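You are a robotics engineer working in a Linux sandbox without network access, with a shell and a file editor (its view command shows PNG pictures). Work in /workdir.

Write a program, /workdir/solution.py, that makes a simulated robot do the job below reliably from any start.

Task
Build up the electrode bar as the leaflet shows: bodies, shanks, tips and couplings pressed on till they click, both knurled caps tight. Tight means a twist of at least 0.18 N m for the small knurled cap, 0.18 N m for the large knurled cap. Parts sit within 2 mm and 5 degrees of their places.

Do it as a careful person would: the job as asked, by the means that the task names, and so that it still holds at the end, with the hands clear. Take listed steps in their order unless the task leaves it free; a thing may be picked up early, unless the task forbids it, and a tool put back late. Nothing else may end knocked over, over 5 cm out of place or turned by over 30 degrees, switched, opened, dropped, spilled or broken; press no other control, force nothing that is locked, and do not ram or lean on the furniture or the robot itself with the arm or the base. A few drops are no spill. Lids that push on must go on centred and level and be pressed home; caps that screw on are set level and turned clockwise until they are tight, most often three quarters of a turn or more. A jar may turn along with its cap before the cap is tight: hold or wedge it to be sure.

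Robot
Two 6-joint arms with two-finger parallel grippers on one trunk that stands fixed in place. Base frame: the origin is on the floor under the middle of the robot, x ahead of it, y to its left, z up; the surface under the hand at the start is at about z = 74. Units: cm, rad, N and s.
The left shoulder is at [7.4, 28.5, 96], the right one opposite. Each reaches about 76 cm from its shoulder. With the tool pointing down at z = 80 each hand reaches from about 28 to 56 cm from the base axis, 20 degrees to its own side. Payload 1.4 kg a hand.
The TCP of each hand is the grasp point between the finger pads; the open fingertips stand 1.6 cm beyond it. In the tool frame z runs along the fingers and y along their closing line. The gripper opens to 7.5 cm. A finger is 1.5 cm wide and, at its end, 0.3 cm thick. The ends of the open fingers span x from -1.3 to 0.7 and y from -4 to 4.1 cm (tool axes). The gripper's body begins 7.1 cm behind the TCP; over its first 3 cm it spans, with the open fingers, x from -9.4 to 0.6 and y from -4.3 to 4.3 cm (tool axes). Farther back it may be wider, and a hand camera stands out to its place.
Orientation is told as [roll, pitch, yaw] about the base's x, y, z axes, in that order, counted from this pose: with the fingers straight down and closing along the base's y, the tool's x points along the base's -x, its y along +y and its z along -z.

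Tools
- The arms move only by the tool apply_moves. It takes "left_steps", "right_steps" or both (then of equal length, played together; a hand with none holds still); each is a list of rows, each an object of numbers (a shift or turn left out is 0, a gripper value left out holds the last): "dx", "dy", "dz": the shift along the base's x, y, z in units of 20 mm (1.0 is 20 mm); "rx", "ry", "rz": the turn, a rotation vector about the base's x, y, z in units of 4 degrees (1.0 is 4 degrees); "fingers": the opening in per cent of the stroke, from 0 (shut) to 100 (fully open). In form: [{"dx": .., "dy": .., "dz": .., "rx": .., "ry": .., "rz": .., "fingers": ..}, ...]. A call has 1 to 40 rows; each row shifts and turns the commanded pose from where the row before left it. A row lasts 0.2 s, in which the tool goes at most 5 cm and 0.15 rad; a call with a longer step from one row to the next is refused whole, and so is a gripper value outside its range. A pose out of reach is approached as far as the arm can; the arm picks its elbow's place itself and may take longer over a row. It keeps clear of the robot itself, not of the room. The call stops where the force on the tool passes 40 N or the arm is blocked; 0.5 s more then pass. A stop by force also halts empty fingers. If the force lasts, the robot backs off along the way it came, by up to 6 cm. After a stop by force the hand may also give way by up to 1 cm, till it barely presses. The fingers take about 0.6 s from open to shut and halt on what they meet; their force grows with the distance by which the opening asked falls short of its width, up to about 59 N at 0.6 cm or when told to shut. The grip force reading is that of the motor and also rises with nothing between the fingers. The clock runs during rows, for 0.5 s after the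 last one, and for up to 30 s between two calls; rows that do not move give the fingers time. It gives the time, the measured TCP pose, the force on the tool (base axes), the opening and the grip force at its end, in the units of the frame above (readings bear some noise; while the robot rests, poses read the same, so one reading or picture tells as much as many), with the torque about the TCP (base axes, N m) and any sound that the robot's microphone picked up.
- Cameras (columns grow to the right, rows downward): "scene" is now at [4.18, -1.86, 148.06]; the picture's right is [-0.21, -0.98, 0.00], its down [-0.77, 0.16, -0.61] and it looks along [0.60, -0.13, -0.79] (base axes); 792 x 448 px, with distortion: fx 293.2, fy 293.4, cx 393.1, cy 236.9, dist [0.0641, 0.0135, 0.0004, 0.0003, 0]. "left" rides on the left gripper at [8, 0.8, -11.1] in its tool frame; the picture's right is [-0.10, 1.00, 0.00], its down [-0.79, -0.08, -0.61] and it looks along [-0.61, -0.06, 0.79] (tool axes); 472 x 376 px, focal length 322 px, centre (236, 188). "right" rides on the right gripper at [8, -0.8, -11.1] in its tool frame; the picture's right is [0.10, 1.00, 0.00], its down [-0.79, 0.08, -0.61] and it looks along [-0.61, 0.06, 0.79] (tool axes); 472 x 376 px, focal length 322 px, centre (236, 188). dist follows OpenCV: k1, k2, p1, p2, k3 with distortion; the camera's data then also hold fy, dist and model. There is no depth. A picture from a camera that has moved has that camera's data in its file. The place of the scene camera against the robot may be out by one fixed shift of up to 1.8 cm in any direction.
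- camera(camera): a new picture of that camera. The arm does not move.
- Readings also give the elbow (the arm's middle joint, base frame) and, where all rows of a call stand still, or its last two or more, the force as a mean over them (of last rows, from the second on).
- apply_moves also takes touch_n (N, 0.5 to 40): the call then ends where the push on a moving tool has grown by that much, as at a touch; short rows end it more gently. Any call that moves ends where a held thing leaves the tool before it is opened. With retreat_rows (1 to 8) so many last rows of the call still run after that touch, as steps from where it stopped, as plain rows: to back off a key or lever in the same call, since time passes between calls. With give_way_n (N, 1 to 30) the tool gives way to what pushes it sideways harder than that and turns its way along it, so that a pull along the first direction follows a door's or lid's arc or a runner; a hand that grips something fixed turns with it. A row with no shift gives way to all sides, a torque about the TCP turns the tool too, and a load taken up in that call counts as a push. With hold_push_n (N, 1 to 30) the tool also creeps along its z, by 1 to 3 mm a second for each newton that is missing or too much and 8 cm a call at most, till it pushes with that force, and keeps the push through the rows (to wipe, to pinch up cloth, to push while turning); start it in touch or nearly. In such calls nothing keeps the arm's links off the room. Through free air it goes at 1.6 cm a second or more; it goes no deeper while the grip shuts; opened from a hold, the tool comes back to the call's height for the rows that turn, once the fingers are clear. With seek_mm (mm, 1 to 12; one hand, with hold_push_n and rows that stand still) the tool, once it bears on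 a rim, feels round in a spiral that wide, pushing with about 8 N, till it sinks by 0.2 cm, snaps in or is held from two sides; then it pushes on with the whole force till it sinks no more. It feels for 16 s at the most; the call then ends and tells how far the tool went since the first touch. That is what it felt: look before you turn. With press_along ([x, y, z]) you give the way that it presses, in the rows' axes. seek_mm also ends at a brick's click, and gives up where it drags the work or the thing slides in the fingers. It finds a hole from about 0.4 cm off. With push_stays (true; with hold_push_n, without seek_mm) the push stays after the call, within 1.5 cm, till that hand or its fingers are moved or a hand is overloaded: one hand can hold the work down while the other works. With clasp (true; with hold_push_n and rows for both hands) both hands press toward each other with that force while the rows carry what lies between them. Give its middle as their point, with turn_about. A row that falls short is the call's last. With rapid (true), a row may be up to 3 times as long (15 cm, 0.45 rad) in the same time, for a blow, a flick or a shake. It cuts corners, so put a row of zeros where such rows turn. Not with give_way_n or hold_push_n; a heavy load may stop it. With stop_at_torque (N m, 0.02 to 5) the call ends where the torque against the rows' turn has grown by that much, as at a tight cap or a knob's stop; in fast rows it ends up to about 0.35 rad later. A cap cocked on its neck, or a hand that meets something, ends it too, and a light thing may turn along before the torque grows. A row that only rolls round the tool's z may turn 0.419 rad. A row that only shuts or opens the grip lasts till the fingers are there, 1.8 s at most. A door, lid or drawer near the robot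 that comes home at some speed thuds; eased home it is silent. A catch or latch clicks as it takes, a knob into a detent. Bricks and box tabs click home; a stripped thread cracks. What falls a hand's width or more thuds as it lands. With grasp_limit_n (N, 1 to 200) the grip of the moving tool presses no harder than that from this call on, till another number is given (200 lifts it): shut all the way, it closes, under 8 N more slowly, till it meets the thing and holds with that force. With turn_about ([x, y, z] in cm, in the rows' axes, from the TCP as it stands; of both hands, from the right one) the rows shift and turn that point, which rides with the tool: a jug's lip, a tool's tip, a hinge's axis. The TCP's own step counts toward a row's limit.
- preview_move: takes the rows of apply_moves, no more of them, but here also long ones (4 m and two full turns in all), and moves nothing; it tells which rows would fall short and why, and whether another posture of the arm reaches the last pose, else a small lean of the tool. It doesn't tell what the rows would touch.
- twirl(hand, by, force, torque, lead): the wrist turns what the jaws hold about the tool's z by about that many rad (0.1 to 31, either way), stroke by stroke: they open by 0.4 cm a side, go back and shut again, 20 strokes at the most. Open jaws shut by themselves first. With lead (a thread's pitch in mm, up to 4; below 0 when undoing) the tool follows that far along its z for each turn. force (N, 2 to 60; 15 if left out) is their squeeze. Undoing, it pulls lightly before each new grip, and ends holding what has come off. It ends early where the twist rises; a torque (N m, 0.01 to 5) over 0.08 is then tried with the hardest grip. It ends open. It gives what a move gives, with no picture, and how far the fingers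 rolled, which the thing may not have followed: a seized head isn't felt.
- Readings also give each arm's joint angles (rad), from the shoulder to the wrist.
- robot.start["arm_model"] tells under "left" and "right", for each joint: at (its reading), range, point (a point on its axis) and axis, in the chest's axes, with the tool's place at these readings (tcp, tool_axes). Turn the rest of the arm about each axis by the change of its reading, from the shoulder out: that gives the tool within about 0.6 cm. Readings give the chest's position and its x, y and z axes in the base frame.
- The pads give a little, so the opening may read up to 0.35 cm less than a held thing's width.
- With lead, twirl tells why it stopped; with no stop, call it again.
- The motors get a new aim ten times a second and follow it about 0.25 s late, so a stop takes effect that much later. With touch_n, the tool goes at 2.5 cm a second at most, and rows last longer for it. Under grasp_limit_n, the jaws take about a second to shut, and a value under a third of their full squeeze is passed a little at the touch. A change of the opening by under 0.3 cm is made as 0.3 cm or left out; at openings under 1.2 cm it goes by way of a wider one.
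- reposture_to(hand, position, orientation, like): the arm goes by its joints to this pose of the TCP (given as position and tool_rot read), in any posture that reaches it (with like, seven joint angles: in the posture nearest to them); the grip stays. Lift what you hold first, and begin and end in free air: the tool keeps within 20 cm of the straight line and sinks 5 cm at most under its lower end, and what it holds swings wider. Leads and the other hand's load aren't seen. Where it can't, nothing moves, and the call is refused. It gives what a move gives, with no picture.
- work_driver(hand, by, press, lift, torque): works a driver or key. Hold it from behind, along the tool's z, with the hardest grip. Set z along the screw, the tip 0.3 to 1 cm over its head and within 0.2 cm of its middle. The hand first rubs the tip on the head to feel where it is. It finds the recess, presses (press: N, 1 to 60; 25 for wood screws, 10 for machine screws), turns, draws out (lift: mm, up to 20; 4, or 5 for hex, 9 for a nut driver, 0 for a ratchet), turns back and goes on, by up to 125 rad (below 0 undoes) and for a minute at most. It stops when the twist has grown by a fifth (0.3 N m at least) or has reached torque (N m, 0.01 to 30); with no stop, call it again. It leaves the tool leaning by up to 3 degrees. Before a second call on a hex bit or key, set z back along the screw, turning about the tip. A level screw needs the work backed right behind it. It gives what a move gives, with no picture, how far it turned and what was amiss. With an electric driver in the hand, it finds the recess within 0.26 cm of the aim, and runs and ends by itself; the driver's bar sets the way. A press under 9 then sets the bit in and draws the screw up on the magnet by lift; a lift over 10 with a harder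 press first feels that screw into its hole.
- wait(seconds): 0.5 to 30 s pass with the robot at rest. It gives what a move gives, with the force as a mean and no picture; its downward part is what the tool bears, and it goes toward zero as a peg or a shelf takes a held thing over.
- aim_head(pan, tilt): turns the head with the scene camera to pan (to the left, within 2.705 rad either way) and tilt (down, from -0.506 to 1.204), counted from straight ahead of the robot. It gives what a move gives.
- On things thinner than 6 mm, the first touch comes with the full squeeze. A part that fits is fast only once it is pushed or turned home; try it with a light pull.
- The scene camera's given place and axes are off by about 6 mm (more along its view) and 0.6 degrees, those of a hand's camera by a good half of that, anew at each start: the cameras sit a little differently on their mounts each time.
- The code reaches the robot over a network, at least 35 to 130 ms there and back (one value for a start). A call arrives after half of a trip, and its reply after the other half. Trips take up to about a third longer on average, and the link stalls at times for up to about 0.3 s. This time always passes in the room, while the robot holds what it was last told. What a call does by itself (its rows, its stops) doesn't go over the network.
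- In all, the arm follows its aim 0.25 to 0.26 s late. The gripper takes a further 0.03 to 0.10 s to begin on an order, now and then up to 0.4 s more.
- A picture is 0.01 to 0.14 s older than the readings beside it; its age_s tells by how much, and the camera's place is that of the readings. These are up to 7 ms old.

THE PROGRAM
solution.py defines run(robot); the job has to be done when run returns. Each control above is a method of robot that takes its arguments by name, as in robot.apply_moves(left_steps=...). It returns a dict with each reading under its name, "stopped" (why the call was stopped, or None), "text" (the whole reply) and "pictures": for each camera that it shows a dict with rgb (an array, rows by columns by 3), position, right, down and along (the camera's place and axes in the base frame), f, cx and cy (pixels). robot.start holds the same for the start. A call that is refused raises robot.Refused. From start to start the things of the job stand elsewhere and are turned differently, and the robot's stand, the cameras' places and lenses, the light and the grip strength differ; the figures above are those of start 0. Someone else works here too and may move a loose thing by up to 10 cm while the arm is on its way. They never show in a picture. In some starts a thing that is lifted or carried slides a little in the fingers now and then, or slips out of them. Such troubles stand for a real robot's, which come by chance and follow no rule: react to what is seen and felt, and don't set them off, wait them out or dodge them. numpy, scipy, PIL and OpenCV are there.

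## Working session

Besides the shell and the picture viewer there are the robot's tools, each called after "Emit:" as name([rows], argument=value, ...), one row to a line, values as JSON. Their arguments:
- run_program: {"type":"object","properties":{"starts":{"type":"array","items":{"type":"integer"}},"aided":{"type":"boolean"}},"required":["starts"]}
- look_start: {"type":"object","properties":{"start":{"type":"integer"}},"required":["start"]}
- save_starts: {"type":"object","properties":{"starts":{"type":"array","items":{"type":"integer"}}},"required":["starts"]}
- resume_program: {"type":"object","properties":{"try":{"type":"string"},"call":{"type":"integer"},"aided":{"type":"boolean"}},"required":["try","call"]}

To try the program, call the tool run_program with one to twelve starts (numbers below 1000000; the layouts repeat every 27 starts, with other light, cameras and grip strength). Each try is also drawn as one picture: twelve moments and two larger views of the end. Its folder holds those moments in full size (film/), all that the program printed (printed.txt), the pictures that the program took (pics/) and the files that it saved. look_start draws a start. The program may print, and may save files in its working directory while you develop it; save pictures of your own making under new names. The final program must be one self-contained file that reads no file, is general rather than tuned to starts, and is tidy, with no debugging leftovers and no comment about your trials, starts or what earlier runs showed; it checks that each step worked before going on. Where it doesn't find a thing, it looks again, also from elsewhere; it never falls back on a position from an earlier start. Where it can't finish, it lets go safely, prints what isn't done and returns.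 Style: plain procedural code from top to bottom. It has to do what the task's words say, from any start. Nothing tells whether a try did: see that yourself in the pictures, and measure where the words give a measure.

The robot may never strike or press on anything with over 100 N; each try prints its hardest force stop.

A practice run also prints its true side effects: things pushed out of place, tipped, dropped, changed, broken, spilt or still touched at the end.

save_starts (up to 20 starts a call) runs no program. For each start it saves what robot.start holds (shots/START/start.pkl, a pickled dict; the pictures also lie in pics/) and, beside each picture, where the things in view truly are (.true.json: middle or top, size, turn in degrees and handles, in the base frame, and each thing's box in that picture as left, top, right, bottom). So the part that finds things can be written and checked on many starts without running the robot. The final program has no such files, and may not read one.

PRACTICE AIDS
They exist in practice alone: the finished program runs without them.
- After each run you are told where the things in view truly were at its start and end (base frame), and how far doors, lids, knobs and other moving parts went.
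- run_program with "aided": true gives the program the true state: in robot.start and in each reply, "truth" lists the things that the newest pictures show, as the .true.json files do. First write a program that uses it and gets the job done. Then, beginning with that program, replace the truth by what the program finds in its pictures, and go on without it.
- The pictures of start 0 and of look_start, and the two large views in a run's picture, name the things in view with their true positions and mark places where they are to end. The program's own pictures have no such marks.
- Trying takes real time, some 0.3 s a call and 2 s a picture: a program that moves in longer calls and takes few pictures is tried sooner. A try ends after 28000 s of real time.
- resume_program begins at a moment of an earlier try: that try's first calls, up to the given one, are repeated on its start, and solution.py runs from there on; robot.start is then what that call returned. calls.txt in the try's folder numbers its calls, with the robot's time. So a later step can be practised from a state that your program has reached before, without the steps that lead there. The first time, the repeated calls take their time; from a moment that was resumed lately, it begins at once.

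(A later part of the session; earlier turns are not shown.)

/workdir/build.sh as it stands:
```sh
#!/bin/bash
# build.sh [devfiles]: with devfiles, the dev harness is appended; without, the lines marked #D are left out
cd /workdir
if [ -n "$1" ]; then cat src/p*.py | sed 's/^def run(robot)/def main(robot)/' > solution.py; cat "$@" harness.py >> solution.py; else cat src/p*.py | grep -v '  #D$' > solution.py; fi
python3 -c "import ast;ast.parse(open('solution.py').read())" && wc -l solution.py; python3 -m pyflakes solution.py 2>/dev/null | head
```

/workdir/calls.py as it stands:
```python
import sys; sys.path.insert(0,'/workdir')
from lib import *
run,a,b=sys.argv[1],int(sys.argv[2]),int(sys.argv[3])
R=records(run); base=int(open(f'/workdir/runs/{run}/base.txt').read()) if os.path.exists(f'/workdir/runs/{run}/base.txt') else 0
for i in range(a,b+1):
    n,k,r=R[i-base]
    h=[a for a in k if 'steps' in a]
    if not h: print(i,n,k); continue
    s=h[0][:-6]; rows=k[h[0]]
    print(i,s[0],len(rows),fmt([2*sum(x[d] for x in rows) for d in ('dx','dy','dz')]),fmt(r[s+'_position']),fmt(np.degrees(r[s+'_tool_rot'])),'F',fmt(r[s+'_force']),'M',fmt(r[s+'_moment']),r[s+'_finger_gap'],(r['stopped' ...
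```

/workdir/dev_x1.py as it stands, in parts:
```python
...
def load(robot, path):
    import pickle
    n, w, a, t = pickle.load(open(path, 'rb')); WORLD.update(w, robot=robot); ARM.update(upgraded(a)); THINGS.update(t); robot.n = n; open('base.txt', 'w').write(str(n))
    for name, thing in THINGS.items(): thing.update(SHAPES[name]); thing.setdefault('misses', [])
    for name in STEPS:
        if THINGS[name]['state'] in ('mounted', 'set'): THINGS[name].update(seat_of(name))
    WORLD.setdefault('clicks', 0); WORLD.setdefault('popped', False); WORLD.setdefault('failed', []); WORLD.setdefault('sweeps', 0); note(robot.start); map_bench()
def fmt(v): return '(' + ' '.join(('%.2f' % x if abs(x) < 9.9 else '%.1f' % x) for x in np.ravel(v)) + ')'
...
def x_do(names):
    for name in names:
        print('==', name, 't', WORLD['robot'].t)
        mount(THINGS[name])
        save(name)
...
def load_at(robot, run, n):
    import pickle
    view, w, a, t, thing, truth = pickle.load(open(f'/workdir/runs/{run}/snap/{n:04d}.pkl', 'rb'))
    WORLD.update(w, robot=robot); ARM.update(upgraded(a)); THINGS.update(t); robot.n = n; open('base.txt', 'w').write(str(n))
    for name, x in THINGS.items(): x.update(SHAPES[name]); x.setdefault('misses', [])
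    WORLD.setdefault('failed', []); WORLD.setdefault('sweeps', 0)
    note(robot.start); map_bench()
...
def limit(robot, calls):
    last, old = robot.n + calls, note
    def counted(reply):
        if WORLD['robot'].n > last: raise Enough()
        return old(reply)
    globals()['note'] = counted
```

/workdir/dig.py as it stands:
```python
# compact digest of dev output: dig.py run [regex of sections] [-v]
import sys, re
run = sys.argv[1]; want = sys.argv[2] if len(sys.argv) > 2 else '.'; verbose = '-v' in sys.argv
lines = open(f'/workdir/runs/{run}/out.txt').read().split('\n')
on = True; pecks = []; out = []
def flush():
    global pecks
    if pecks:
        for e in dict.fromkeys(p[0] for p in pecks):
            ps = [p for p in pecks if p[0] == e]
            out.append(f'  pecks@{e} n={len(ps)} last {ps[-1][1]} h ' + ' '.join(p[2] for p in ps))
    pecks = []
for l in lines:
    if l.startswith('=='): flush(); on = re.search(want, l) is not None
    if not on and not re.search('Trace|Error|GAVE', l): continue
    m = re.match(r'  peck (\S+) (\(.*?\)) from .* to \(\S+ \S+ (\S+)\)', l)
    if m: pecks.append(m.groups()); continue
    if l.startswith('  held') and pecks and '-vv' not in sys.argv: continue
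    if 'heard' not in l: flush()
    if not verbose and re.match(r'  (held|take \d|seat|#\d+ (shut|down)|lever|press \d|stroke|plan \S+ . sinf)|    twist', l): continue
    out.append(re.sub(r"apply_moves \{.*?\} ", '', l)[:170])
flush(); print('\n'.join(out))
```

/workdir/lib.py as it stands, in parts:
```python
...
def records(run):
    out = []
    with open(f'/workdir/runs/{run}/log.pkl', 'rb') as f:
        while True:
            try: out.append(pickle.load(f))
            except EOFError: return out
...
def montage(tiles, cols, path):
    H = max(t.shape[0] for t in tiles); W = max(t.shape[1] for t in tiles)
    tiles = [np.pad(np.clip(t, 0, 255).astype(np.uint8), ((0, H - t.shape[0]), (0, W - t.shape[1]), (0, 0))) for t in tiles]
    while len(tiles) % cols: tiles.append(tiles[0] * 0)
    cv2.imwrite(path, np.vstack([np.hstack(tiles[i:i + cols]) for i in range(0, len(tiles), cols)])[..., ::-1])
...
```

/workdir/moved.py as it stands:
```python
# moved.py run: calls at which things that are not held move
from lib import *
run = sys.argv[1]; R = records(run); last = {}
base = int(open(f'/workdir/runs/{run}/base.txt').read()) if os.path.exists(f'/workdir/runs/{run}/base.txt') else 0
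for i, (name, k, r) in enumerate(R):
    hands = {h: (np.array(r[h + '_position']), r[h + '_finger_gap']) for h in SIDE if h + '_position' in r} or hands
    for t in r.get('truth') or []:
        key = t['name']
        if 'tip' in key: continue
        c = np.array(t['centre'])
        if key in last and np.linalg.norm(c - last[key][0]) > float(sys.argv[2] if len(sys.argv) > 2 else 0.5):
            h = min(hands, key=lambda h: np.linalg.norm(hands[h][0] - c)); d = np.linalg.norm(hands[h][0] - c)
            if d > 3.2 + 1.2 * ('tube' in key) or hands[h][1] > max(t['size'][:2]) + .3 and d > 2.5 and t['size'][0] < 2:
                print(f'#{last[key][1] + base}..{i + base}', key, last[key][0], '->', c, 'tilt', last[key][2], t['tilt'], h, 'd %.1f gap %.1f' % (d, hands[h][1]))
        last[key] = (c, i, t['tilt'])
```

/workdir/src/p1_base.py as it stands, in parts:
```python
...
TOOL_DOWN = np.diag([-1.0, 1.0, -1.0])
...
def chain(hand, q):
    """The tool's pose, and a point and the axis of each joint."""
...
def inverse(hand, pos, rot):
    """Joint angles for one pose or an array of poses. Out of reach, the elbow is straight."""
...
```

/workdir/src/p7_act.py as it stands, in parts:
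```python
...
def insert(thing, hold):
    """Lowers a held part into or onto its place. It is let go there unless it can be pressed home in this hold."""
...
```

```bash
cd /workdir && cat >> dev_x1.py <<'EOF'
def resume_job(robot, jobs):
    """jobs: (run, state tag or snap number, parts, call limit); the one whose time fits is run"""
    def when(run, tag):
        n = tag if isinstance(tag, int) else int([l for l in open(f'/workdir/runs/{run}/saved.txt') if l.rsplit(' ', 1)[0] == tag][-1].split()[-1])
        return float([l for l in open(f'/workdir/runs/{run}/calls.txt') if l.split()[0] == str(n)][0].split()[1])
    run, tag, names, calls = min(jobs, key=lambda j: abs(when(*j[:2]) - robot.start['time']))
    print('resuming', run, tag)
    load_at(robot, run, tag) if isinstance(tag, int) else load(robot, f"/workdir/runs/{run}/state_{tag.replace(' ', '_')}.pkl")
    limit(robot, calls); x_do(names)
EOF
cat > dev_m.py <<'EOF'
def main(robot):
    resume_job(robot, [('037_start34', 'long shank', ['short shank'], 170), ('037_start29', 'long tube', ['short tube'], 170),
                       ('037_start35', 'long tube', ['short tube'], 170), ('037_start32', 'small body', ['large body'], 170)])
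EOF
./build.sh dev_x1.py dev_m.py
```

```text
2329 solution.py
```

Emit:
resume_program(try="037_start32", call=130, aided=true)

```text
start 32: the program ran to its end; ended at 291 s after 51 calls; force stops 0; side effects: none; picture: runs/038_start32/film.png
truly, at the start (base frame, cm): long water tube middle [42.6, 36.9, 78.5], turned -84.0 degrees; short water tube middle [48.6, 37.5, 77.5], turned -84.0 degrees; small insulating bush middle [36.2, 14.0, 75.4], turned 178.0 degrees; small ceramic pin middle [57.4, 4.3, 76.1], turned 131.0 degrees; large insulating bush middle [36.0, -3.9, 75.4], turned -167.0 degrees; large ceramic pin middle [46.8, -17.2, 76.1], turned 67.0 degrees; long copper shank middle [60.9, 4.7, 75.1], turned -104.0 degrees; domed welding tip middle [35.3, 6.4, 75.1], turned -150.0 degrees; short copper shank middle [62.9, 37.9, 75.1], turned 166.0 degrees; domed welding tip middle [33.5, 28.4, 75.1], turned -76.0 degrees; small electrode body middle [44.2, -26.2, 75.3], turned 102.0 degrees; small knurled cap middle [62.4, -6.9, 75.4], turned -81.0 degrees; large electrode body middle [48.0, -11.9, 75.7], turned -83.0 degrees; large knurled cap middle [64.2, -19.3, 75.4], turned -32.0 degrees; blue water coupling middle [55.5, 9.0, 75.0], turned 106.0 degrees; red water coupling middle [55.2, 28.3, 75.0], turned -30.0 degrees
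truly, at the end (base frame, cm): small insulating bush middle [36.2, 14.0, 75.4], turned 178.0 degrees; small ceramic pin middle [57.4, 4.3, 76.1], turned 131.0 degrees; large insulating bush middle [36.0, -3.9, 75.4], turned -167.0 degrees; large ceramic pin middle [46.8, -17.2, 76.1], turned 67.0 degrees; long copper shank middle [60.9, 4.7, 75.1], turned -104.0 degrees; domed welding tip middle [35.3, 6.4, 75.1], turned -150.0 degrees; domed welding tip middle [33.5, 28.4, 75.1], turned -76.0 degrees; small electrode body middle [48.0, 12.2, 78.8], turned 179.0 degrees; small knurled cap middle [62.4, -6.9, 75.4], turned -81.0 degrees; large electrode body middle [48.0, 5.8, 78.8], turned 59.0 degrees; large knurled cap middle [64.2, -19.3, 75.4], turned -32.0 degrees; blue water coupling middle [55.5, 9.0, 75.0], turned 106.0 degrees; red water coupling middle [55.2, 28.3, 75.0], turned -30.0 degrees; white stem holder middle [54.0, -19.2, 75.3], turned -89.0 degrees; leaflet middle [77.3, 10.5, 87.3], turned -92.0 degrees; black shank holder middle [48.9, 34.8, 75.4], turned -84.0 degrees
```

Emit:
resume_program(try="037_start35", call=606, aided=true)

```text
start 35: the program ran to its end; ended at 1025 s after 32 calls; force stops 0; side effects: none; picture: runs/039_start35/film.png
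truly, at the start (base frame, cm): long water tube middle [52.0, 28.9, 78.5], turned -104.0 degrees; small insulating bush middle [41.5, -32.4, 75.4], turned 26.0 degrees; small ceramic pin middle [49.0, -9.8, 76.9], turned -66.0 degrees; large insulating bush middle [55.8, -25.2, 75.4], turned 24.0 degrees; large ceramic pin middle [66.0, -17.5, 76.1], turned -155.0 degrees; long copper shank middle [46.4, 9.4, 75.1], turned -79.0 degrees; domed welding tip middle [74.8, 24.0, 75.1], turned -99.0 degrees; short copper shank middle [34.6, 1.6, 75.1], turned -103.0 degrees; domed welding tip middle [41.6, -16.1, 75.1], turned 174.0 degrees; small electrode body middle [49.5, -31.5, 75.3], turned -78.0 degrees; small knurled cap middle [36.5, -15.5, 75.4], turned -171.0 degrees; large electrode body middle [35.3, -29.6, 75.7], turned -83.0 degrees; large knurled cap middle [56.9, -44.0, 75.4], turned 8.0 degrees; blue water coupling middle [42.1, 28.3, 75.0], turned 134.0 degrees; red water coupling middle [65.5, -8.6, 75.0], turned -130.0 degrees; white stem holder middle [59.0, -34.0, 75.3], turned -90.0 degrees
truly, at the end (base frame, cm): short water tube middle [53.0, -15.2, 78.2], turned -170.0 degrees; large ceramic pin middle [53.0, -9.2, 82.5], turned 163.0 degrees; long copper shank middle [46.4, 9.4, 75.1], turned -79.0 degrees; domed welding tip middle [74.8, 24.0, 75.1], turned -99.0 degrees; short copper shank middle [34.6, 1.6, 75.1], turned -103.0 degrees; domed welding tip middle [41.6, -16.1, 75.1], turned 174.0 degrees; large electrode body middle [53.0, -9.2, 78.8], turned -101.0 degrees; large knurled cap middle [53.0, -9.2, 81.7], turned 19.0 degrees; red water coupling middle [65.5, -8.6, 75.0], turned -130.0 degrees; white stem holder middle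 [59.0, -34.0, 75.3], turned -90.0 degrees; leaflet middle [83.7, -5.9, 87.3], turned -102.0 degrees; black shank holder middle [57.1, 24.7, 75.4], turned -104.0 degrees
```

Emit:
resume_program(try="037_start34", call=899, aided=true)

```text
start 34: the program ran to its end; ended at 1604 s after 134 calls; force stops 0; side effects: none; picture: runs/040_start34/film.png
truly, at the start (base frame, cm): small insulating bush middle [58.4, -17.8, 75.4], turned 75.0 degrees; small ceramic pin middle [54.3, -30.4, 77.1], turned 95.0 degrees; large insulating bush middle [47.2, -26.6, 75.4], turned 92.0 degrees; large ceramic pin middle [64.8, 7.5, 76.1], turned -39.0 degrees; long copper shank middle [42.9, 41.1, 75.1], turned 103.0 degrees; domed welding tip middle [46.9, 30.4, 75.1], turned 24.0 degrees; short copper shank middle [74.2, 35.9, 75.1], turned -1.0 degrees; domed welding tip middle [37.7, 9.2, 75.1], turned -7.0 degrees; small electrode body middle [53.5, -22.4, 75.3], turned 1.0 degrees; small knurled cap middle [39.8, 14.3, 75.4], turned 36.0 degrees; large electrode body middle [59.0, 6.6, 75.7], turned -77.0 degrees; large knurled cap middle [39.6, 1.4, 75.4], turned -134.0 degrees; blue water coupling middle [39.2, 25.6, 75.0], turned -140.0 degrees; red water coupling middle [45.8, 17.4, 75.0], turned -118.0 degrees; white stem holder middle [60.2, -28.1, 75.3], turned -72.0 degrees; black shank holder middle [61.2, 36.0, 75.4], turned -102.0 degrees
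truly, at the end (base frame, cm): short water tube middle [53.0, -5.2, 78.2], turned -125.0 degrees; small ceramic pin middle [53.0, 7.2, 82.5], turned -179.0 degrees; large ceramic pin middle [53.0, 0.8, 82.5], turned -18.0 degrees; long copper shank middle [53.0, 13.2, 80.4], turned 89.0 degrees; domed welding tip middle [46.9, 30.4, 75.1], turned 24.0 degrees; short copper shank middle [53.0, -5.2, 79.4], turned 145.0 degrees; domed welding tip middle [37.7, 9.2, 75.1], turned -7.0 degrees; small electrode body middle [53.0, 7.2, 78.8], turned 140.0 degrees; small knurled cap middle [53.0, 7.2, 81.7], turned -12.0 degrees; large electrode body middle [53.0, 0.8, 78.8], turned -86.0 degrees; large knurled cap middle [53.0, 0.8, 81.7], turned -141.0 degrees; blue water coupling middle [39.2, 25.6, 75.0], turned -140.0 degrees; red water coupling middle [45.8, 17.4, 75.0], turned -118.0 degrees; white stem holder middle [60.2, -28.1, 75.3], turned -72.0 degrees; leaflet middle [79.8, 3.7, 87.3], turned -95.0 degrees
```

```bash
cd /workdir && python3 dig.py 040_start34 'short shank' -v | cut -c1-160 | head -60; python3 dig.py 039_start35 'tube' -v | cut -c1-160; python3 dig.py 038_start32 'body' -v | cut -c1-160 | grep -E "plan|peck|in |TROU"
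```

```text
resuming 037_start34 long shank
== short shank t 0
  resync l (0.24 -3.43 4.09 -2.31 -0.06 0.52) (0.30 -3.56 4.64 -2.54 -0.20 0.42) bend 29 904
  examine (75.0 36.4 75.1) fit 0.89 seen 1.00 lead 0.21 T[0.75 0.48 -0.03 t90/90] #907
  bred rate_grips left cost 36.8 reach 0.36 room -0.63 depth 0.21 width 2.2 (-99.0 1.14 45.8) (3.87 0.27 0.21)
  bred rate_pushes left cost 14.2 reach 0.23 room -0.01 depth 0.11 width 0.0 (-95.3 -1.61 45.8) (-2.00 0.40 -0.29)
  bred rate_grips left cost 3.4 reach 0.42 room 0.29 depth 0.38 width 5.7 (7.62 56.5 -2.23) (2.62 0.40 -0.02)
  bred rate_pushes left cost 6.6 reach 0.29 room 0.07 depth 0.26 width 0.0 (-98.1 0.18 45.8) (7.56 0.17 -0.14)
  bred rate_grips left cost 12.7 reach 0.32 room 0.16 depth 0.08 width 2.4 (63.8 34.0 -45.8) (2.27 0.24 0.08)
  plan 11.5 l snan l-2.0 c11.5 yaw-94 -> l s0 l4.5 cinf yaw-0 
  resync l (-0.04 -0.06 1.40 -1.94 0.46 -0.19) (-0.05 -0.04 1.46 -2.01 0.45 -0.19) bend 43 909
  #914 behind err (-0.11 -0.04 -0.15) 0.1deg gap 0.0
  #915 slid err (0.09 0.37 0.20) 0.5deg gap 0.0
  resync l (-0.09 -0.89 1.74 -1.27 -0.54 0.07) (-0.09 -0.89 1.75 -1.28 -0.54 0.07) bend 30 919
  examine (75.2 30.2 75.1) fit 0.84 seen 1.00 lead 0.19 T[0.52 0.33 -0.03 t90/90] #922
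  bred rate_grips left cost 5.8 reach 0.31 room 0.21 depth 0.33 width 5.6 (6.16 55.6 -7.14) (2.06 0.09 -0.07)
  plan 5.8 l snan l2.1 c5.8 yaw16 -> l s0 l4.5 cinf yaw-0 
  take 1.00 0.72 (-0.16 -0.10 -0.00) T[0.36 0.23 -0.03 t90/90] #926
  #929 over err (-0.01 -0.01 0.37) 0.1deg gap 6.4
  #930 down err (-0.28 -0.05 -0.20) 1.1deg gap 6.38
  #931 shut 5.64 err (-0.33 -0.07 -0.26) 0.8deg gap 5.65
  held 0.88 (0.03 0.02 -0.14) 0.3deg T[0.42 0.27 0.15 t90/90] #933 
  plan 6.7 l sinf l0.0 c2.6 yaw16 -> l sinf l0.0 c2.1 yaw-76 (42.0 3.00 75.1)
  resync l (0.25 0.15 0.54 -1.71 0.50 0.64) (0.25 0.15 0.54 -1.71 0.50 0.64) bend 91 935
  held 0.90 (0.04 0.01 -0.04) 0.2deg T[-0.30 0.40 -0.02 t90/90] #938 
  #940 down err (0.28 -0.19 -0.02) 0.8deg gap 5.65
  examine (42.6 2.63 75.1) fit 0.99 seen 1.00 lead 0.32 T[-0.18 0.23 -0.03 t90/90] #947
  plan 1.7 r s-40 l3.7 c1.2 yaw1 -> r s-40 l3.7 c0.5 yaw-80 
  resync l (-0.67 1.32 -0.94 -0.01 -0.11 -0.66) (-0.77 1.33 -0.97 0.04 -0.23 -0.64) bend 86 949
  resync r (-0.32 -0.06 0.42 -1.27 0.32 0.09) (-0.28 -0.08 0.40 -1.26 0.31 0.11) bend 102 953
  take 0.95 0.90 (-0.20 -0.13 -0.02) T[-0.38 0.10 -0.05 t91/90] #958
  #961 shut 2.14 err (0.03 0.13 -0.08) 0.1deg gap 2.08
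  held 0.85 (0.06 0.01 -0.09) -0.1deg T[-0.44 0.21 0.07 t91/90] #963 
  plan 0.5 r sinf l0.0 c0.7 yaw1 -> r sinf l0.0 c0.5 yaw-80 
  resync r (-0.15 -0.95 1.85 -0.50 -0.52 -0.64) (-0.15 -0.94 1.86 -0.52 -0.52 -0.64) bend 40 965
  seat (0.00 0.05 0.11) (-0.06 -0.11)
  held 0.85 (-0.08 0.04 0.07) -0.8deg T[-0.03 0.15 0.30 t1/1] #968 
  pecks@4.5 n=2 last (0.00 0.01) h 4.55 3.58
  pecks@1.6 n=6 last (0.16 -0.23) h 1.63 1.56 1.68 1.54 1.69 0.71
  in (-0.09 -0.01 0.20) F (-6.60 -1.60 1.40)
  left T[-0.06 0.19 -0.13 t0/0]
  over (0.73 0.65 0.90 0.87 0.55 0.43 0.48 0.44) 1.00 (0.02 0.03 0.04) T[-0.06 0.19 -0.13 t0/0] #1021
  #1026 shut 2.14 err (0.05 0.02 0.16) 0.1deg gap 2.08
  lever 4.2 reach 52.8
  press 10 (5.20 3.20 10.2) (-0.01 -0.01 -0.01) moved (-0.05 -0.11 -0.27)
  press 15 (1.30 0.60 12.6) (0.02 -0.11 -0.03) moved (-0.14 -0.20 -0.46)
   !! #1029 t=1598.8 ['heard: snap']
  press 19 (-2.50 -0.80 15.9) (0.10 -0.38 -0.07) moved (-0.20 -0.26 -0.68)
  left T[-0.06 0.19 -0.03 t0/0]
real 286 cpu 16

resuming 037_start35 long tube
== short tube t 0
  examine (57.6 27.5 77.5) fit 0.91 seen 1.00 lead 1.00 T[-0.20 0.06 -0.01 t0/0] #610
  plan 4.2 l s48 l4.1 c2.1 yaw38 -> l s48 l4.1 c2.1 yaw-30 
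  take 0.99 0.95 (-0.04 0.01 -0.12) T[-0.24 0.06 -0.13 t1/0] #614
  #617 shut 0.70 err (0.02 0.08 -0.03) 0.3deg gap 0.42
  held 0.71 (-0.09 0.01 0.07) -0.4deg T[-0.18 0.11 -0.09 t1/0] #619 
  plan 0.6 l sinf l0.0 c0.6 yaw-72 -> l sinf l0.0 c0.6 yaw-31 
  seat (0.15 -0.14 0.03) (-0.07 -0.20)
  held 0.78 (-0.06 -0.00 0.04) -0.2deg T[-0.07 0.08 0.22 t0/1] #622 
  pecks@2.9 n=1 last (0.15 -0.14) h 1.88
  pecks@1.3 n=2 last (0.11 -0.10) h 1.22 0.54
  in (0.09 -0.12 0.54) F (-2.40 2.50 0.80)
  left T[-0.05 0.05 -0.00 t0/0]
  over (0.86 0.87 0.78 0.77 0.71 0.70 0.65 0.61) 1.00 (0.01 -0.00 0.00) T[-0.05 0.05 -0.00 t0/0] #638
real 87 cpu 4

  plan 10.3 l s55 l3.8 c7.4 yaw-160 -> l s55 l3.8 c3.0 yaw0 
  plan 0.9 l sinf l0.0 c2.3 yaw-166 -> l sinf l0.0 c0.9 yaw1 
  pecks@1.6 n=2 last (-0.13 -0.06) h 1.48 0.72
  in (0.10 0.09 0.12) F (-1.20 1.00 3.40)
```

```bash
cd /workdir && python3 dig.py 037_start44 'coupling' -v | grep -v resync | sed -n '4,60p' | cut -c1-210; echo; python3 dig.py 037_start28 'blue' -v | grep -v resync | sed -n '4,40p' | cut -c1-170 | grep -B4 -A4 TROUBLE
```

```text
== blue coupling t 1450.4
  examine (31.8 18.7 75.0) fit 0.94 seen 1.00 lead 0.24 T[0.03 0.49 -0.02 t90/90] #910
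  plan 2.6 l s55 l3.0 c1.1 yaw-90 -> l s55 l3.0 c1.5 yaw-100 
  take 0.93 0.95 (-0.15 -0.15 -0.05) T[-0.12 0.34 -0.07 t90/90] #914
  #918 shut 1.96 err (-0.10 0.21 -0.21) 0.6deg gap 1.86
  held 0.80 (-0.09 -0.00 -0.09) 0.1deg T[-0.13 0.33 -0.13 t90/90] #920
  plan 1.0 l sinf l0.0 c0.4 yaw-90 -> l sinf l0.0 c1.0 yaw-100 
  seat (0.01 -0.04 -0.01) (0.34 0.09)
  held 0.76 (0.03 0.02 -0.07) -0.9deg T[0.15 0.27 0.07 t1/1] #923
  pecks@1.35 n=2 last (0.01 -0.04) h 1.31 0.41
  in (-0.03 0.29 0.41) F (-2.60 0.00 11.7)
  left T[0.13 0.29 -0.50 t0/2]
  over (0.54 0.60 0.94 0.89 0.41 0.33 0.29) 1.00 (0.04 -0.00 0.01) T[0.13 0.29 -0.50 t0/2] #944
  #949 shut 1.96 err (0.03 -0.02 0.08) 0.1deg gap 1.83
  lever 0.4 reach 45.4
  press 10 (-0.90 0.90 10.4) (0.00 -0.19 0.04) moved (-0.09 0.17 -0.06)
  press 15 (1.80 -1.10 14.9) (-0.06 -0.26 0.05) moved (-0.17 0.18 -0.16)
  press 19 (-1.10 0.60 18.6) (-0.02 -0.37 0.08) moved (-0.16 0.24 -0.21)
   !! #953 t=1528.9 ['heard: snap']
  press 23 (0.50 -0.10 22.3) (-0.11 -0.43 0.08) moved (-0.26 0.36 -0.65)
  left T[0.13 0.29 -0.00 t0/1]
== red coupling t 1533.9
  examine (61.7 9.55 75.0) fit 1.00 seen 1.00 lead 0.24 T[0.37 0.15 -0.02 t90/90] #962
  bred rate_grips left cost 1.1 reach 0.80 room 0.57 depth 0.62 width 4.7 (-57.1 41.6 0.98) (2.45 0.08 0.37)
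  bred rate_grips right cost 3.0 reach 0.92 room 0.49 depth 0.50 width 2.5 (66.1 48.6 -8.38) (1.02 -0.03 0.50)
  plan 1.1 l snan l2.5 c1.1 yaw-58 -> l s0 l3.5 cinf yaw-0 
  take 0.94 0.90 (-0.12 -0.12 -0.05) T[0.25 0.04 -0.07 t90/90] #966
  #970 shut 4.75 err (0.01 0.02 -0.08) 0.4deg gap 4.74
  held 0.89 (-0.08 -0.03 0.07) 0.3deg T[0.53 0.07 -0.05 t90/90] #972
  plan 5.5 l sinf l0.0 c0.6 yaw-57 -> l sinf l0.0 c0.5 yaw0 (36.0 9.00 75.0)
  held 0.74 (-0.05 -0.03 0.13) 0.1deg T[0.19 0.23 -0.12 t90/90] #975
  #978 down err (0.22 -0.14 -0.21) 0.8deg gap 4.74
  examine (36.2 8.86 75.0) fit 0.16 seen 1.00 lead 0.06 T[0.93 0.36 -0.02 t90/90] #985
  examine (35.2 8.94 75.0) fit 0.92 seen 1.00 lead 0.17 T[-0.06 0.44 -0.02 t90/90] #988
  plan 2.6 l s55 l3.0 c1.1 yaw89 -> l s55 l3.0 c1.6 yaw-0 
  take 0.91 0.96 (-0.07 -0.03 -0.16) T[-0.14 0.41 -0.18 t90/90] #992
  #996 shut 1.96 err (-0.01 -0.11 -0.17) 0.2deg gap 1.86
  held 0.84 (-0.02 -0.01 0.06) 0.2deg T[-0.11 0.35 -0.33 t90/90] #998
  plan 0.9 l sinf l0.0 c0.4 yaw90 -> l sinf l0.0 c0.9 yaw-0 
  seat (0.03 0.01 0.10) (-0.09 0.02)
  held 0.79 (0.02 -0.02 0.00) 0.6deg T[0.16 0.13 0.11 t1/0] #1001
   !! #1009 t=1623.1 ['stopped in row 11 (left hand): the arm was blocked; the commanded pose is now the measured one']
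  TROUBLE stopped in row 11 (left hand): the arm was blocked; the commanded pose is now the measured one 1009
  held 0.78 (0.00 0.00 0.00) 0.5deg T[0.21 0.20 0.09 t1/1] #1011
  plan 3.4 l sinf l0.0 c1.8 yaw-72 -> l sinf l0.0 c3.4 yaw-21 
  seat (0.31 -0.14 -0.07) (-0.55 -0.11)
  held 0.77 (-0.02 0.01 0.02) -0.1deg T[0.10 0.07 0.00 t0/1] #1016
   !! #1023 t=1646.9 ['stopped in row 12 (left hand): the arm was blocked; the commanded pose is now the measured one']
  TROUBLE stopped in row 12 (left hand): the arm was blocked; the commanded pose is now the measured one 1023
  held 0.72 (-0.04 0.00 0.03) -0.1deg T[0.13 0.14 0.12 t1/2] #1025
  plan 4.8 l sinf l0.0 c5.8 yaw-1 -> l sinf l0.0 c0.6 yaw60 (33.0 -18.0 75.0)
  held 0.79 (0.02 -0.01 -0.02) -0.3deg T[-0.22 0.13 -0.14 t90/89] #1030
  #1033 down err (0.17 -0.07 -0.14) 0.2deg gap 1.86
  examine (33.2 -18.0 75.0) fit 0.92 seen 1.00 lead 0.18 T[-0.25 0.18 -0.02 t90/90] #1043
  plan 3.2 r s55 l2.5 c0.7 yaw60 -> r s55 l2.5 c2.5 yaw50 
  take 0.92 0.87 (-0.08 -0.09 -0.15) T[-0.33 0.09 -0.17 t90/90] #1047
   !! #1048 t=1689.1 ['the right forearm leant on something, up to 7 N']

   !! #1256 t=1912.7 ["right hand out of reach, approached as far as the arm can: row 1 (row 1: the arm would meet the robot's body; short by 1.1 cm and 0.087 rad)"]
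   !! #1257 t=1913.5 ["right hand out of reach, approached as far as the arm can: row 1 (row 1: the arm would meet the robot's body; short by 1.0 cm and 0.087 rad)"]
   !! #1258 t=1914.4 ["right hand out of reach, approached as far as the arm can: row 1 (row 1: the arm would meet the robot's body; short by 1.0 cm and 0.087 rad)"]
  #1259 shut 1.96 err (-1.63 1.50 2.65) 25.6deg gap 0.0
  TROUBLE the fingers didn't close on the blue coupling 1262
  examine (32.5 -1.28 75.0) fit 0.94 seen 1.00 lead 0.30 T[-0.16 0.02 -0.02 t90/90] #1269
  plan 2.6 r s55 l3.0 c1.1 yaw147 -> r s55 l3.0 c1.5 yaw-30 
  take 0.97 1.00 (-0.04 -0.15 0.08) T[-0.20 -0.13 0.06 t89/90] #1273
  #1278 shut 1.96 err (-0.05 0.01 0.09) 0.3deg gap 1.85
```

```bash
cd /workdir && python3 dig.py 037_start42 'bush' -v | grep -v resync | sed -n '4,60p' | cut -c1-190 | grep -E "==|plan|seat|peck|held|left|in "; python3 dig.py 037_start38 'small body' -v | grep -v resync | sed -n '4,60p' | cut -c1-190 | grep -E "==|plan|seat|peck|held|left|in |press|!!"; grep -A70 "== small bush" runs/037_start42/out.txt | grep -E "peck" | cut -c1-110
```

```text
== small bush t 302.4
  plan 2.6 l s40 l2.5 c1.1 yaw-61 -> l s40 l2.5 c1.5 yaw-70 
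  held 0.88 (0.05 -0.01 0.04) 0.3deg T[-0.03 -0.11 0.01 t1/1] #201
  plan 0.8 l sinf l0.0 c0.5 yaw-112 -> l sinf l0.0 c0.8 yaw-60 
  seat (-0.03 0.18 0.09) (0.50 -0.07)
  held 0.89 (0.01 -0.00 -0.02) 0.0deg T[0.00 0.07 0.08 t1/1] #204
  pecks@1.8 n=16 last (-0.19 -0.14) h 1.75 1.64 1.75 1.74 1.65 1.64 1.63 1.63 1.51 1.61 1.62 1.64 1.60 1.62 1.59 1.20
  in (0.30 -0.10 0.07) F (-1.10 0.10 2.00)
  left T[0.03 0.07 -0.01 t0/0]
== large bush t 474.4
  plan 2.7 r s40 l2.5 c1.1 yaw-77 -> r s40 l2.5 c1.6 yaw40 
  held 0.86 (-0.00 0.00 0.01) -0.8deg T[0.11 -0.29 -0.06 t1/0] #332
  plan 1.0 r sinf l0.0 c0.4 yaw-97 -> r sinf l0.0 c1.0 yaw20 
  seat (0.06 0.07 -0.07) (-0.08 0.00)
  held 0.76 (0.03 0.01 0.02) -0.1deg T[0.12 0.03 -0.04 t0/1] #335
  pecks@1.8 n=12 last (-0.14 -0.17) h 1.73 1.73 1.85 1.85 1.72 1.77 1.67 1.78 1.70 1.60 1.76 1.05
  in (0.26 0.15 0.30) F (-2.80 -1.10 3.10)
  left T[0.06 0.07 -0.01 t0/0]
== small body t 120.5
  plan 3.0 r s55 l3.3 c1.2 yaw80 -> r s55 l3.3 c1.8 yaw0 
  held 0.89 (0.10 0.00 -0.08) 0.2deg T[-0.04 0.08 0.20 t89/90] #92
  plan 0.9 r sinf l0.0 c0.3 yaw80 -> r sinf l0.0 c0.9 yaw1 
  seat (0.05 -0.11 0.04) (0.01 -0.04)
  held 0.95 (0.01 0.00 0.00) 0.4deg T[-0.14 0.11 0.00 t1/1] #96
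  pecks@1.6 n=13 last (-0.27 -0.15) h 1.45 1.45 1.46 1.32 1.48 1.47 1.30 1.46 1.49 1.35 1.47 1.47 0.71
  in (0.14 0.06 -0.00) F (-4.90 -0.90 4.70)
  left T[-0.01 0.18 -0.14 t0/0]
  press 10 (-3.00 -1.00 8.00) (-0.01 0.04 -0.02) moved (-0.03 -0.10 -0.32)
  press 15 (-0.70 -0.40 13.4) (-0.04 0.09 0.00) moved (-0.05 -0.09 -0.46)
   !! #185 t=277.1 ['heard: snap']
  press 19 (-2.80 -0.50 15.9) (-0.01 -0.03 -0.04) moved (-0.13 -0.06 -0.68)
  left T[-0.01 0.18 -0.04 t0/0]
  peck 1.8 (-0.03 0.18) from (0.04 -0.01 2.44) to (0.33 -0.17 1.75) F (-0.30 -0.10 2.90)
  peck 1.8 (-0.03 0.18) from (0.07 -0.03 2.34) to (0.12 -0.18 1.64) F (-3.40 2.00 1.90)
  peck 1.8 (-0.07 0.26) from (0.04 -0.02 2.38) to (0.37 -0.24 1.75) F (-2.90 1.00 2.20)
  peck 1.8 (-0.07 0.26) from (-0.04 -0.01 2.24) to (0.35 -0.23 1.74) F (0.50 0.00 4.00)
  peck 1.8 (-0.11 0.18) from (0.01 -0.07 2.39) to (0.36 -0.24 1.65) F (1.30 -0.50 3.40)
  peck 1.8 (-0.07 0.34) from (0.00 0.06 2.24) to (0.14 -0.11 1.64) F (-1.60 1.00 3.10)
  peck 1.8 (-0.15 0.06) from (0.03 -0.03 2.35) to (0.41 -0.19 1.63) F (-0.60 0.20 2.10)
  peck 1.8 (-0.19 0.38) from (0.03 -0.02 2.41) to (0.32 -0.16 1.63) F (2.20 0.30 2.70)
  peck 1.8 (-0.15 0.02) from (0.06 -0.02 2.46) to (0.30 -0.17 1.51) F (1.10 0.60 1.70)
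  peck 1.8 (-0.27 0.30) from (-0.04 -0.04 2.35) to (0.31 -0.18 1.61) F (-1.00 -0.40 3.20)
  peck 1.8 (-0.07 0.46) from (-0.01 -0.08 2.45) to (0.19 -0.16 1.62) F (-1.30 -0.10 2.40)
  peck 1.8 (-0.27 0.18) from (0.05 0.05 2.33) to (0.24 -0.16 1.64) F (0.40 0.90 2.10)
  peck 1.8 (-0.19 0.50) from (0.01 -0.02 2.38) to (0.15 -0.14 1.60) F (-2.90 0.60 3.20)
  peck 1.8 (-0.31 0.14) from (-0.01 -0.06 2.35) to (0.37 -0.15 1.62) F (-0.80 0.40 3.20)
  peck 1.8 (-0.35 0.42) from (-0.02 -0.01 2.35) to (0.40 -0.19 1.59) F (-7.30 2.10 2.10)
  peck 1.8 (-0.19 -0.14) from (0.02 -0.04 2.39) to (0.23 -0.07 1.20) F (0.60 -0.50 2.40)
  peck 1.8 (0.06 0.07) from (0.01 -0.07 2.39) to (-0.07 -0.07 1.73) F (-2.10 -2.20 6.20)
  peck 1.8 (0.14 0.11) from (-0.06 -0.05 2.30) to (-0.12 -0.12 1.73) F (-3.90 -1.00 6.80)
  peck 1.8 (0.22 0.15) from (0.07 0.01 2.32) to (0.53 0.26 1.85) F (-1.10 -0.80 2.80)
  peck 1.8 (0.06 0.23) from (0.04 -0.00 2.38) to (0.36 0.33 1.85) F (-0.70 -1.10 3.20)
  peck 1.8 (0.26 0.07) from (-0.01 0.04 2.28) to (0.06 0.06 1.72) F (-1.30 -1.10 5.40)
  peck 1.8 (-0.14 0.11) from (0.06 0.02 2.32) to (0.45 0.29 1.77) F (0.50 -0.10 3.40)
  peck 1.8 (-0.18 -0.01) from (0.04 -0.05 2.34) to (0.29 0.09 1.67) F (-0.50 -1.70 2.80)
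  peck 1.8 (-0.10 0.23) from (0.05 0.06 2.42) to (0.41 0.28 1.78) F (-2.00 -2.20 4.40)
  peck 1.8 (0.14 -0.17) from (-0.02 0.03 2.28) to (0.08 0.08 1.70) F (-0.70 0.10 5.00)
```

```bash
cd /workdir && cat tmp/jt.py | head -20; python3 calls.py 037_start44 1004 1010 | cut -c1-200; python3 calls.py 037_start44 1044 1066 | cut -c1-200; grep -h "leant\|robot's body\|meet" runs/03[37]_*/out.txt | sed 's/.*\[//' | cut -c1-90 | sed 's/[0-9.]\+/N/g' | sort | uniq -c; grep -c "leant\|robot's body\|meet" runs/03[37]_*/out.txt | grep -v ":0"
```

```text
import sys; sys.path.insert(0,'/workdir')
from lib import *
def trace(run,n0,n1):
    view,f=load_snap(run,n0); h=view['name']; R=records(run); cmd=ARM[h]['command']
    base=int(open(f'/workdir/runs/{run}/base.txt').read()) if os.path.exists(f'/workdir/runs/{run}/base.txt') else 0
    print('q',fmt(np.degrees(ARM[h]['q'])),'cmd-q',fmt(np.degrees(inverse(h,*cmd)-ARM[h]['q'])))
    for i in range(n0+1,n1+1):
        name,k,r=R[i-base]
        if name!='apply_moves': continue
        for row in k[h+'_steps']:
            cmd=(cmd[0]+2*np.array([row['dx'],row['dy'],row['dz']]),turn(np.radians(4*np.array([row['rx'],row['ry'],row['rz']])))@cmd[1])
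        q0=ARM[h]['q']; note(r); q=ARM[h]['q']
        print(i,len(k[h+'_steps']),'t%.1f'%r['time'],'cmd-q',fmt(np.degrees(inverse(h,*cmd)-q)),'cmd-pos',fmt(cmd[0]-ARM[h]['read'][0]),'bend %.0f/%.0f'%(np.degrees(q[2]-FOREARM_BEND),np.degrees(inverse(h,*cmd)[2]-FOREARM_BEND)),fmt(pose(h)[0]), fmt(r[h+'_force']), fmt(np.degrees(r[h+'_joint angles'][2:4])), r['stopped'] or '')
trace(sys.argv[1],int(sys.argv[2]),int(sys.argv[3]))
1004 l 3 (-0.40 -0.46 -0.08) (48.1 -12.9 81.1) (8.71 -52.1 -7.62) F (-0.30 1.40 -1.00) M (0.00 0.01 -0.03) 1.86 
1005 l 3 (0.15 0.06 0.16) (48.2 -12.9 81.2) (8.71 -52.1 -7.51) F (0.40 1.60 -0.90) M (0.01 0.00 0.07) 1.86 
1006 l 3 (0.07 -0.10 0.25) (48.3 -13.0 81.4) (8.48 -52.4 -7.28) F (0.20 -0.90 -1.40) M (-0.01 0.01 0.02) 1.86 
1007 l 10 (-0.27 0.16 -2.48) (48.4 -13.3 80.7) (7.16 -53.2 -6.70) F (-0.30 0.30 1.80) M (-0.05 0.04 -0.02) 1.86 
1008 l 11 (-1.92 1.86 -3.57) (48.4 -13.1 80.6) (7.68 -53.3 -6.99) F (0.10 1.00 6.40) M (-0.07 -0.07 0.02) 1.86 
1009 l 11 (-2.08 2.00 -3.46) (48.8 -13.3 81.1) (6.88 -54.8 -5.73) F (1.90 -4.60 0.40) M (-0.07 -0.13 0.07) 1.86 stopped in row 11 (left hand):
1010 l 4 (0.36 -0.12 2.67) (48.5 -12.9 82.2) (9.11 -53.2 -8.02) F (-1.30 0.30 -1.70) M (-0.01 -0.02 0.02) 1.86 
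1044 r 1 (0.00 0.00 0.00) (34.0 -17.6 81.1) (13.0 -0.52 93.1) F (0.40 0.30 0.20) M (-0.01 -0.02 -0.02) 3.29 
1045 r 10 (-0.05 2.07 -2.41) (33.9 -15.5 78.8) (-2.12 32.5 56.3) F (-0.20 0.10 0.00) M (0.01 0.06 -0.02) 3.29 
1046 r 2 (-0.03 0.04 -0.12) (33.8 -15.5 78.6) (-1.89 33.0 56.8) F (1.90 1.50 0.30) M (0.01 0.02 -0.02) 3.29 
1047 camera {'camera': 'right'}
1048 r 4 (-0.46 -1.31 -1.57) (33.7 -16.0 76.8) (-2.92 31.3 56.6) F (3.60 4.10 0.30) M (0.02 -0.06 -0.07) 3.29 
1049 r 7 (-0.50 -0.38 -0.30) (33.8 -16.0 76.4) (-2.92 30.6 57.0) F (0.40 2.30 1.00) M (0.15 -0.19 -0.03) 3.29 
1050 r 7 (0.05 -0.09 0.18) (33.7 -16.1 76.6) (-2.69 31.0 57.2) F (-1.10 2.60 1.00) M (0.11 -0.27 0.01) 3.29 
1051 r 6 (-0.34 -0.35 0.05) (33.7 -16.1 76.5) (-2.92 31.0 56.9) F (1.70 2.10 0.60) M (0.18 -0.25 0.04) 3.29 
1052 r 6 (0.02 -0.09 -0.05) (33.7 -16.1 76.6) (-2.52 31.3 57.1) F (0.40 2.60 2.30) M (0.18 -0.23 -0.02) 3.29 
1053 r 6 (-0.14 -0.26 -0.06) (33.7 -16.1 76.6) (-2.52 31.2 57.1) F (-1.80 1.60 2.40) M (0.21 -0.27 0.04) 3.29 
1054 r 6 (-0.34 -0.88 -1.34) (34.0 -16.0 75.7) (-3.78 28.7 56.8) F (1.50 6.00 3.90) M (0.24 -0.28 -0.03) 3.29 
1055 r 13 (-0.34 -0.39 -0.18) (34.1 -16.1 75.4) (-4.01 28.4 56.9) F (-2.70 2.50 5.30) M (0.36 -0.37 0.03) 3.29 
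1056 r 13 (-0.23 -0.12 -0.20) (34.0 -16.0 75.4) (-3.67 28.2 56.7) F (-1.20 4.00 5.20) M (0.31 -0.42 0.04) 3.29 
1057 r 13 (0.10 -0.17 0.05) (34.1 -16.1 75.4) (-4.01 28.5 57.0) F (-0.90 4.60 5.90) M (0.28 -0.33 0.02) 3.29 
1058 r 13 (-0.22 0.13 -0.06) (34.0 -15.9 75.3) (-3.61 28.1 56.8) F (-2.00 5.00 3.70) M (0.29 -0.45 0.01) 3.29 
1059 r 13 (0.19 -0.15 0.06) (34.1 -16.1 75.5) (-4.30 28.5 56.6) F (-1.40 5.20 5.50) M (0.31 -0.38 -0.03) 3.29 
1060 r 1 (0.00 0.00 0.00) (34.1 -16.1 75.5) (-4.30 28.5 56.6) F (-2.50 4.10 4.80) M (0.31 -0.35 0.03) 1.02 
1061 r 6 (2.39 3.43 0.45) (34.0 -15.8 75.6) (-4.53 28.1 56.4) F (-1.40 0.00 0.40) M (0.02 -0.08 0.02) 1.02 
1062 r 1 (0.00 0.00 0.00) (34.1 -15.8 75.5) (-4.81 27.9 56.4) F (2.80 1.60 -1.00) M (0.00 -0.05 -0.01) 3.22 
1063 r 4 (0.75 2.16 3.41) (34.5 -14.2 78.6) (-4.98 27.8 55.9) F (0.50 -0.20 -2.70) M (0.01 -0.07 0.02) 3.22 
1064 r 2 (0.05 0.74 1.48) (34.7 -13.3 80.2) (-5.21 27.6 55.4) F (-3.90 -3.80 0.30) M (-0.05 -0.07 -0.06) 3.22 
1065 r 2 (0.02 0.82 1.26) (34.9 -12.4 81.7) (-5.50 27.4 54.9) F (-1.90 -2.60 0.30) M (0.01 -0.04 0.01) 3.22 
1066 r 2 (0.16 0.85 1.47) (35.0 -11.7 83.3) (-5.67 27.1 54.5) F (-2.60 -3.70 0.90) M (0.05 -0.02 0.03) 3.22 
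      2 "right hand out of reach, approached as far as the arm can: row N (row N: the arm would 
     25 "right hand out of reach, approached as far as the arm can: row N (row N: the arm would me
     14 'the right forearm leant on something, up to N N']
runs/037_start28/out.txt:27
runs/037_start44/out.txt:14
```

```bash
cd /workdir && cat > tmp/a.py <<'EOF'
import sys; sys.path.insert(0,'/workdir')
from lib import *
for run,ns,sn in (('037_start44',(1046,1048,1055,1063,1066),1047),('037_start28',None,None)):
    R=records(run)
    if ns is None:
        ns=[i for i,r in enumerate(R) if 'meet' in r[2].get('text','')]; print(ns); ns=[ns[0]-1,ns[0],ns[5],ns[-1]]
    for i in ns:
        r=R[i][2]; h='right'
        rot=Rotation.from_euler('xyz',r[h+'_tool_rot']).as_matrix()@TOOL_DOWN; q=inverse(h,np.array(r[h+'_position']),rot)
        p,rr,J,_=chain(h,q)
        print(i,'q',fmt(np.degrees(q)),'elbow',fmt(J[2]),'wrist',fmt(J[3]),'centre',fmt(J[4]),'tcp',fmt(p),'eye',fmt(p+rr@[8.9,0,-11.85]), 'back',fmt(p+rr@[-9.4,0,-9]))
    print([l for l in R[ns[1]][2]['text'].split('\n') if 'meet' in l or 'leant' in l])
EOF
python3 tmp/a.py; python3 dig.py 037_start28 'blue' -v | grep -v resync | sed -n '4,12p' | cut -c1-170;  python3 moved.py 037_start44; ls runs/037_start44/film
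```

```text
1046 q (36.5 59.7 74.6 76.5 102.7 -17.3) elbow (25.9 -15.3 109.3) wrist (43.4 -2.33 96.5) centre (40.4 -4.58 90.2) tcp (33.8 -15.5 78.6) eye (33.0 -16.2 93.4) back (40.6 -4.66 81.0)
1048 q (36.2 59.3 79.0 70.5 103.2 -17.8) elbow (25.9 -15.4 109.5) wrist (42.7 -3.12 95.2) centre (39.8 -5.22 88.7) tcp (33.7 -16.0 76.8) eye (32.4 -16.9 91.5) back (40.3 -5.15 79.6)
1055 q (36.1 58.5 82.2 64.8 103.5 -18.8) elbow (25.8 -15.6 109.8) wrist (42.1 -3.72 94.6) centre (39.5 -5.59 88.0) tcp (34.1 -16.1 75.4) eye (32.2 -17.5 90.1) back (40.4 -5.21 78.9)
1063 q (37.7 56.6 77.0 71.6 103.1 -16.5) elbow (25.0 -15.3 110.5) wrist (42.3 -1.89 98.0) centre (39.8 -3.81 91.3) tcp (34.5 -14.2 78.6) eye (32.4 -15.6 93.2) back (40.9 -3.43 82.2)
1066 q (39.8 56.0 66.3 82.7 102.1 -13.3) elbow (24.3 -14.7 110.8) wrist (42.7 0.61 102.7) centre (40.3 -1.39 96.0) tcp (35.0 -11.6 83.3) eye (32.6 -13.0 97.8) back (41.5 -1.00 87.0)
['the right forearm leant on something, up to 7 N']
[1028, 1031, 1032, 1033, 1034, 1035, 1036, 1237, 1239, 1240, 1241, 1242, 1243, 1244, 1245, 1247, 1248, 1249, 1250, 1251, 1252, 1253, 1254, 1255, 1256, 1257, 1258]
1027 q (-45.9 0.52 99.2 82.6 89.5 -17.6) elbow (7.56 -31.6 122.4) wrist (25.1 -49.7 124.2) centre (24.8 -49.5 116.8) tcp (20.6 -46.8 100.3) eye (13.1 -43.0 112.5) back (29.1 -51.6 108.9)
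1028 q (67.9 42.6 84.8 31.7 133.8 58.2) elbow (13.5 -11.6 115.4) wrist (22.2 9.81 105.3) centre (23.1 12.3 98.4) tcp (32.5 11.8 84.0) eye (17.8 11.7 85.4) back (32.2 12.3 97.0)
1035 q (68.3 49.6 87.6 21.4 134.1 59.1) elbow (14.2 -9.46 113.1) wrist (21.9 10.1 99.2) centre (22.9 12.6 92.3) tcp (32.4 12.3 78.0) eye (17.7 12.4 79.3) back (32.0 12.6 91.0)
1258 q (57.7 45.6 87.3 54.2 118.1 69.4) elbow (17.2 -12.4 114.5) wrist (28.9 6.25 102.2) centre (28.5 5.49 94.9) tcp (30.1 0.20 78.6) eye (18.0 5.17 85.4) back (35.7 2.34 90.1)
["right hand out of reach, approached as far as the arm can: row 23 (row 23: the arm would meet the robot's body; short by 0.4 cm and 0.0 rad)"]
== blue coupling t 1887.4
  examine (32.5 -1.35 75.0) fit 0.98 seen 1.00 lead 0.29 T[-0.19 -0.05 -0.01 t90/90] #1235
  plan 2.3 r s-48 l2.8 c1.1 yaw-32 -> r s-48 l2.8 c1.2 yaw150 
   !! #1237 t=1897.0 ["right hand out of reach, approached as far as the arm can: row 13 (row 13: the arm would meet the robot's body; short by 0.1 cm and 0.07 rad)"]
   !! #1239 t=1898.9 ["right hand out of reach, approached as far as the arm can: row 1 (row 1: the arm would meet the robot's body; short by 0.2 cm and 0.105 rad)"]
   !! #1240 t=1899.7 ["right hand out of reach, approached as far as the arm can: row 1 (row 1: the arm would meet the robot's body; short by 0.2 cm and 0.122 rad)"]
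   !! #1241 t=1900.6 ["right hand out of reach, approached as far as the arm can: row 1 (row 1: the arm would meet the robot's body; short by 0.6 cm and 0.087 rad)"]
   !! #1242 t=1901.4 ["right hand out of reach, approached as far as the arm can: row 1 (row 1: the arm would meet the robot's body; short by 0.5 cm and 0.087 rad)"]
   !! #1243 t=1902.2 ["right hand out of reach, approached as far as the arm can: row 1 (row 1: the arm would meet the robot's body; short by 0.6 cm and 0.087 rad)"]
00_0s.png
01_44s.png
02_96s.png
03_182s.png
04_293s.png
05_453s.png
06_664s.png
07_820s.png
08_1010s.png
09_1316s.png
10_1620s.png
11_1844s.png
```

```bash
cd /workdir && cat > tmp/a.py <<'EOF'
import sys; sys.path.insert(0,'/workdir')
from lib import *
R=records('037_start44')
for i in (1046,1048,1055,1061,1063,1064,1070):
    r=R[i][2]
    if 'left_position' in r: print(i,r['left_position'],r['left_elbow'],r['right_elbow'],r['right_joint angles'],[l for l in r['text'].split('\n') if 'leant' in l])
im=cv2.imread('runs/037_start44/film/10_1620s.png')[...,::-1]; print(im.shape)
montage([im,R[1047][2]['pictures']['right']['rgb'][::-1,::-1]],2,'tmp/m.png')
EOF
python3 tmp/a.py; grep -n "leant" runs/037_start44/out.txt | cut -c1-100 | head -20
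```

```text
1046 [20.7, 45.72, 100.12] [8.31, 32.21, 122.41] [25.92, -15.21, 109.3] [0.637, 1.042, 0.0, 1.304, 1.332, 1.792, -0.302] []
1048 [20.7, 45.72, 100.12] [8.31, 32.21, 122.41] [25.9, -15.41, 109.41] [0.632, 1.037, 0.0, 1.375, 1.23, 1.801, -0.311] ['the right forearm leant on something, up to 7 N']
1055 [20.72, 45.7, 100.11] [8.31, 32.21, 122.41] [25.81, -15.61, 109.79] [0.63, 1.021, 0.0, 1.435, 1.129, 1.808, -0.328] ['the right forearm leant on something, up to 11 N']
1061 [20.71, 45.7, 100.11] [8.31, 32.21, 122.41] [25.7, -15.51, 109.92] [0.635, 1.016, 0.0, 1.435, 1.131, 1.808, -0.316] ['the right forearm leant on something, up to 11 N']
1063 [20.71, 45.7, 100.11] [8.31, 32.21, 122.41] [25.01, -15.29, 110.49] [0.658, 0.991, 0.0, 1.34, 1.25, 1.801, -0.288] []
1064 [20.71, 45.71, 100.11] [8.31, 32.21, 122.41] [24.79, -15.1, 110.61] [0.672, 0.984, 0.0, 1.281, 1.316, 1.792, -0.267] []
(400, 640, 3)
378:   !! #1048 t=1689.1 apply_moves {} ['the right forearm leant on something, up to 7 N']
379:   !! #1049 t=1691.1 apply_moves {} ['the right forearm leant on something, up to 4 N']
380:   !! #1050 t=1693.1 apply_moves {} ['the right forearm leant on something, up to 4 N']
381:   !! #1051 t=1695.0 apply_moves {} ['the right forearm leant on something, up to 5 N']
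382:   !! #1052 t=1696.8 apply_moves {} ['the right forearm leant on something, up to 5 N']
383:   !! #1053 t=1698.7 apply_moves {} ['the right forearm leant on something, up to 6 N']
384:   !! #1054 t=1700.5 apply_moves {} ['the right forearm leant on something, up to 11 N']
385:   !! #1055 t=1703.7 apply_moves {} ['the right forearm leant on something, up to 11 N']
386:   !! #1056 t=1706.9 apply_moves {} ['the right forearm leant on something, up to 11 N']
387:   !! #1057 t=1710.2 apply_moves {} ['the right forearm leant on something, up to 12 N']
388:   !! #1058 t=1713.4 apply_moves {} ['the right forearm leant on something, up to 11 N']
389:   !! #1059 t=1716.6 apply_moves {} ['the right forearm leant on something, up to 11 N']
390:   !! #1060 t=1718.0 apply_moves {'grasp_limit_n': 200} ['the right forearm leant on something, 
392:   !! #1061 t=1719.8 apply_moves {} ['the right forearm leant on something, up to 11 N']
```

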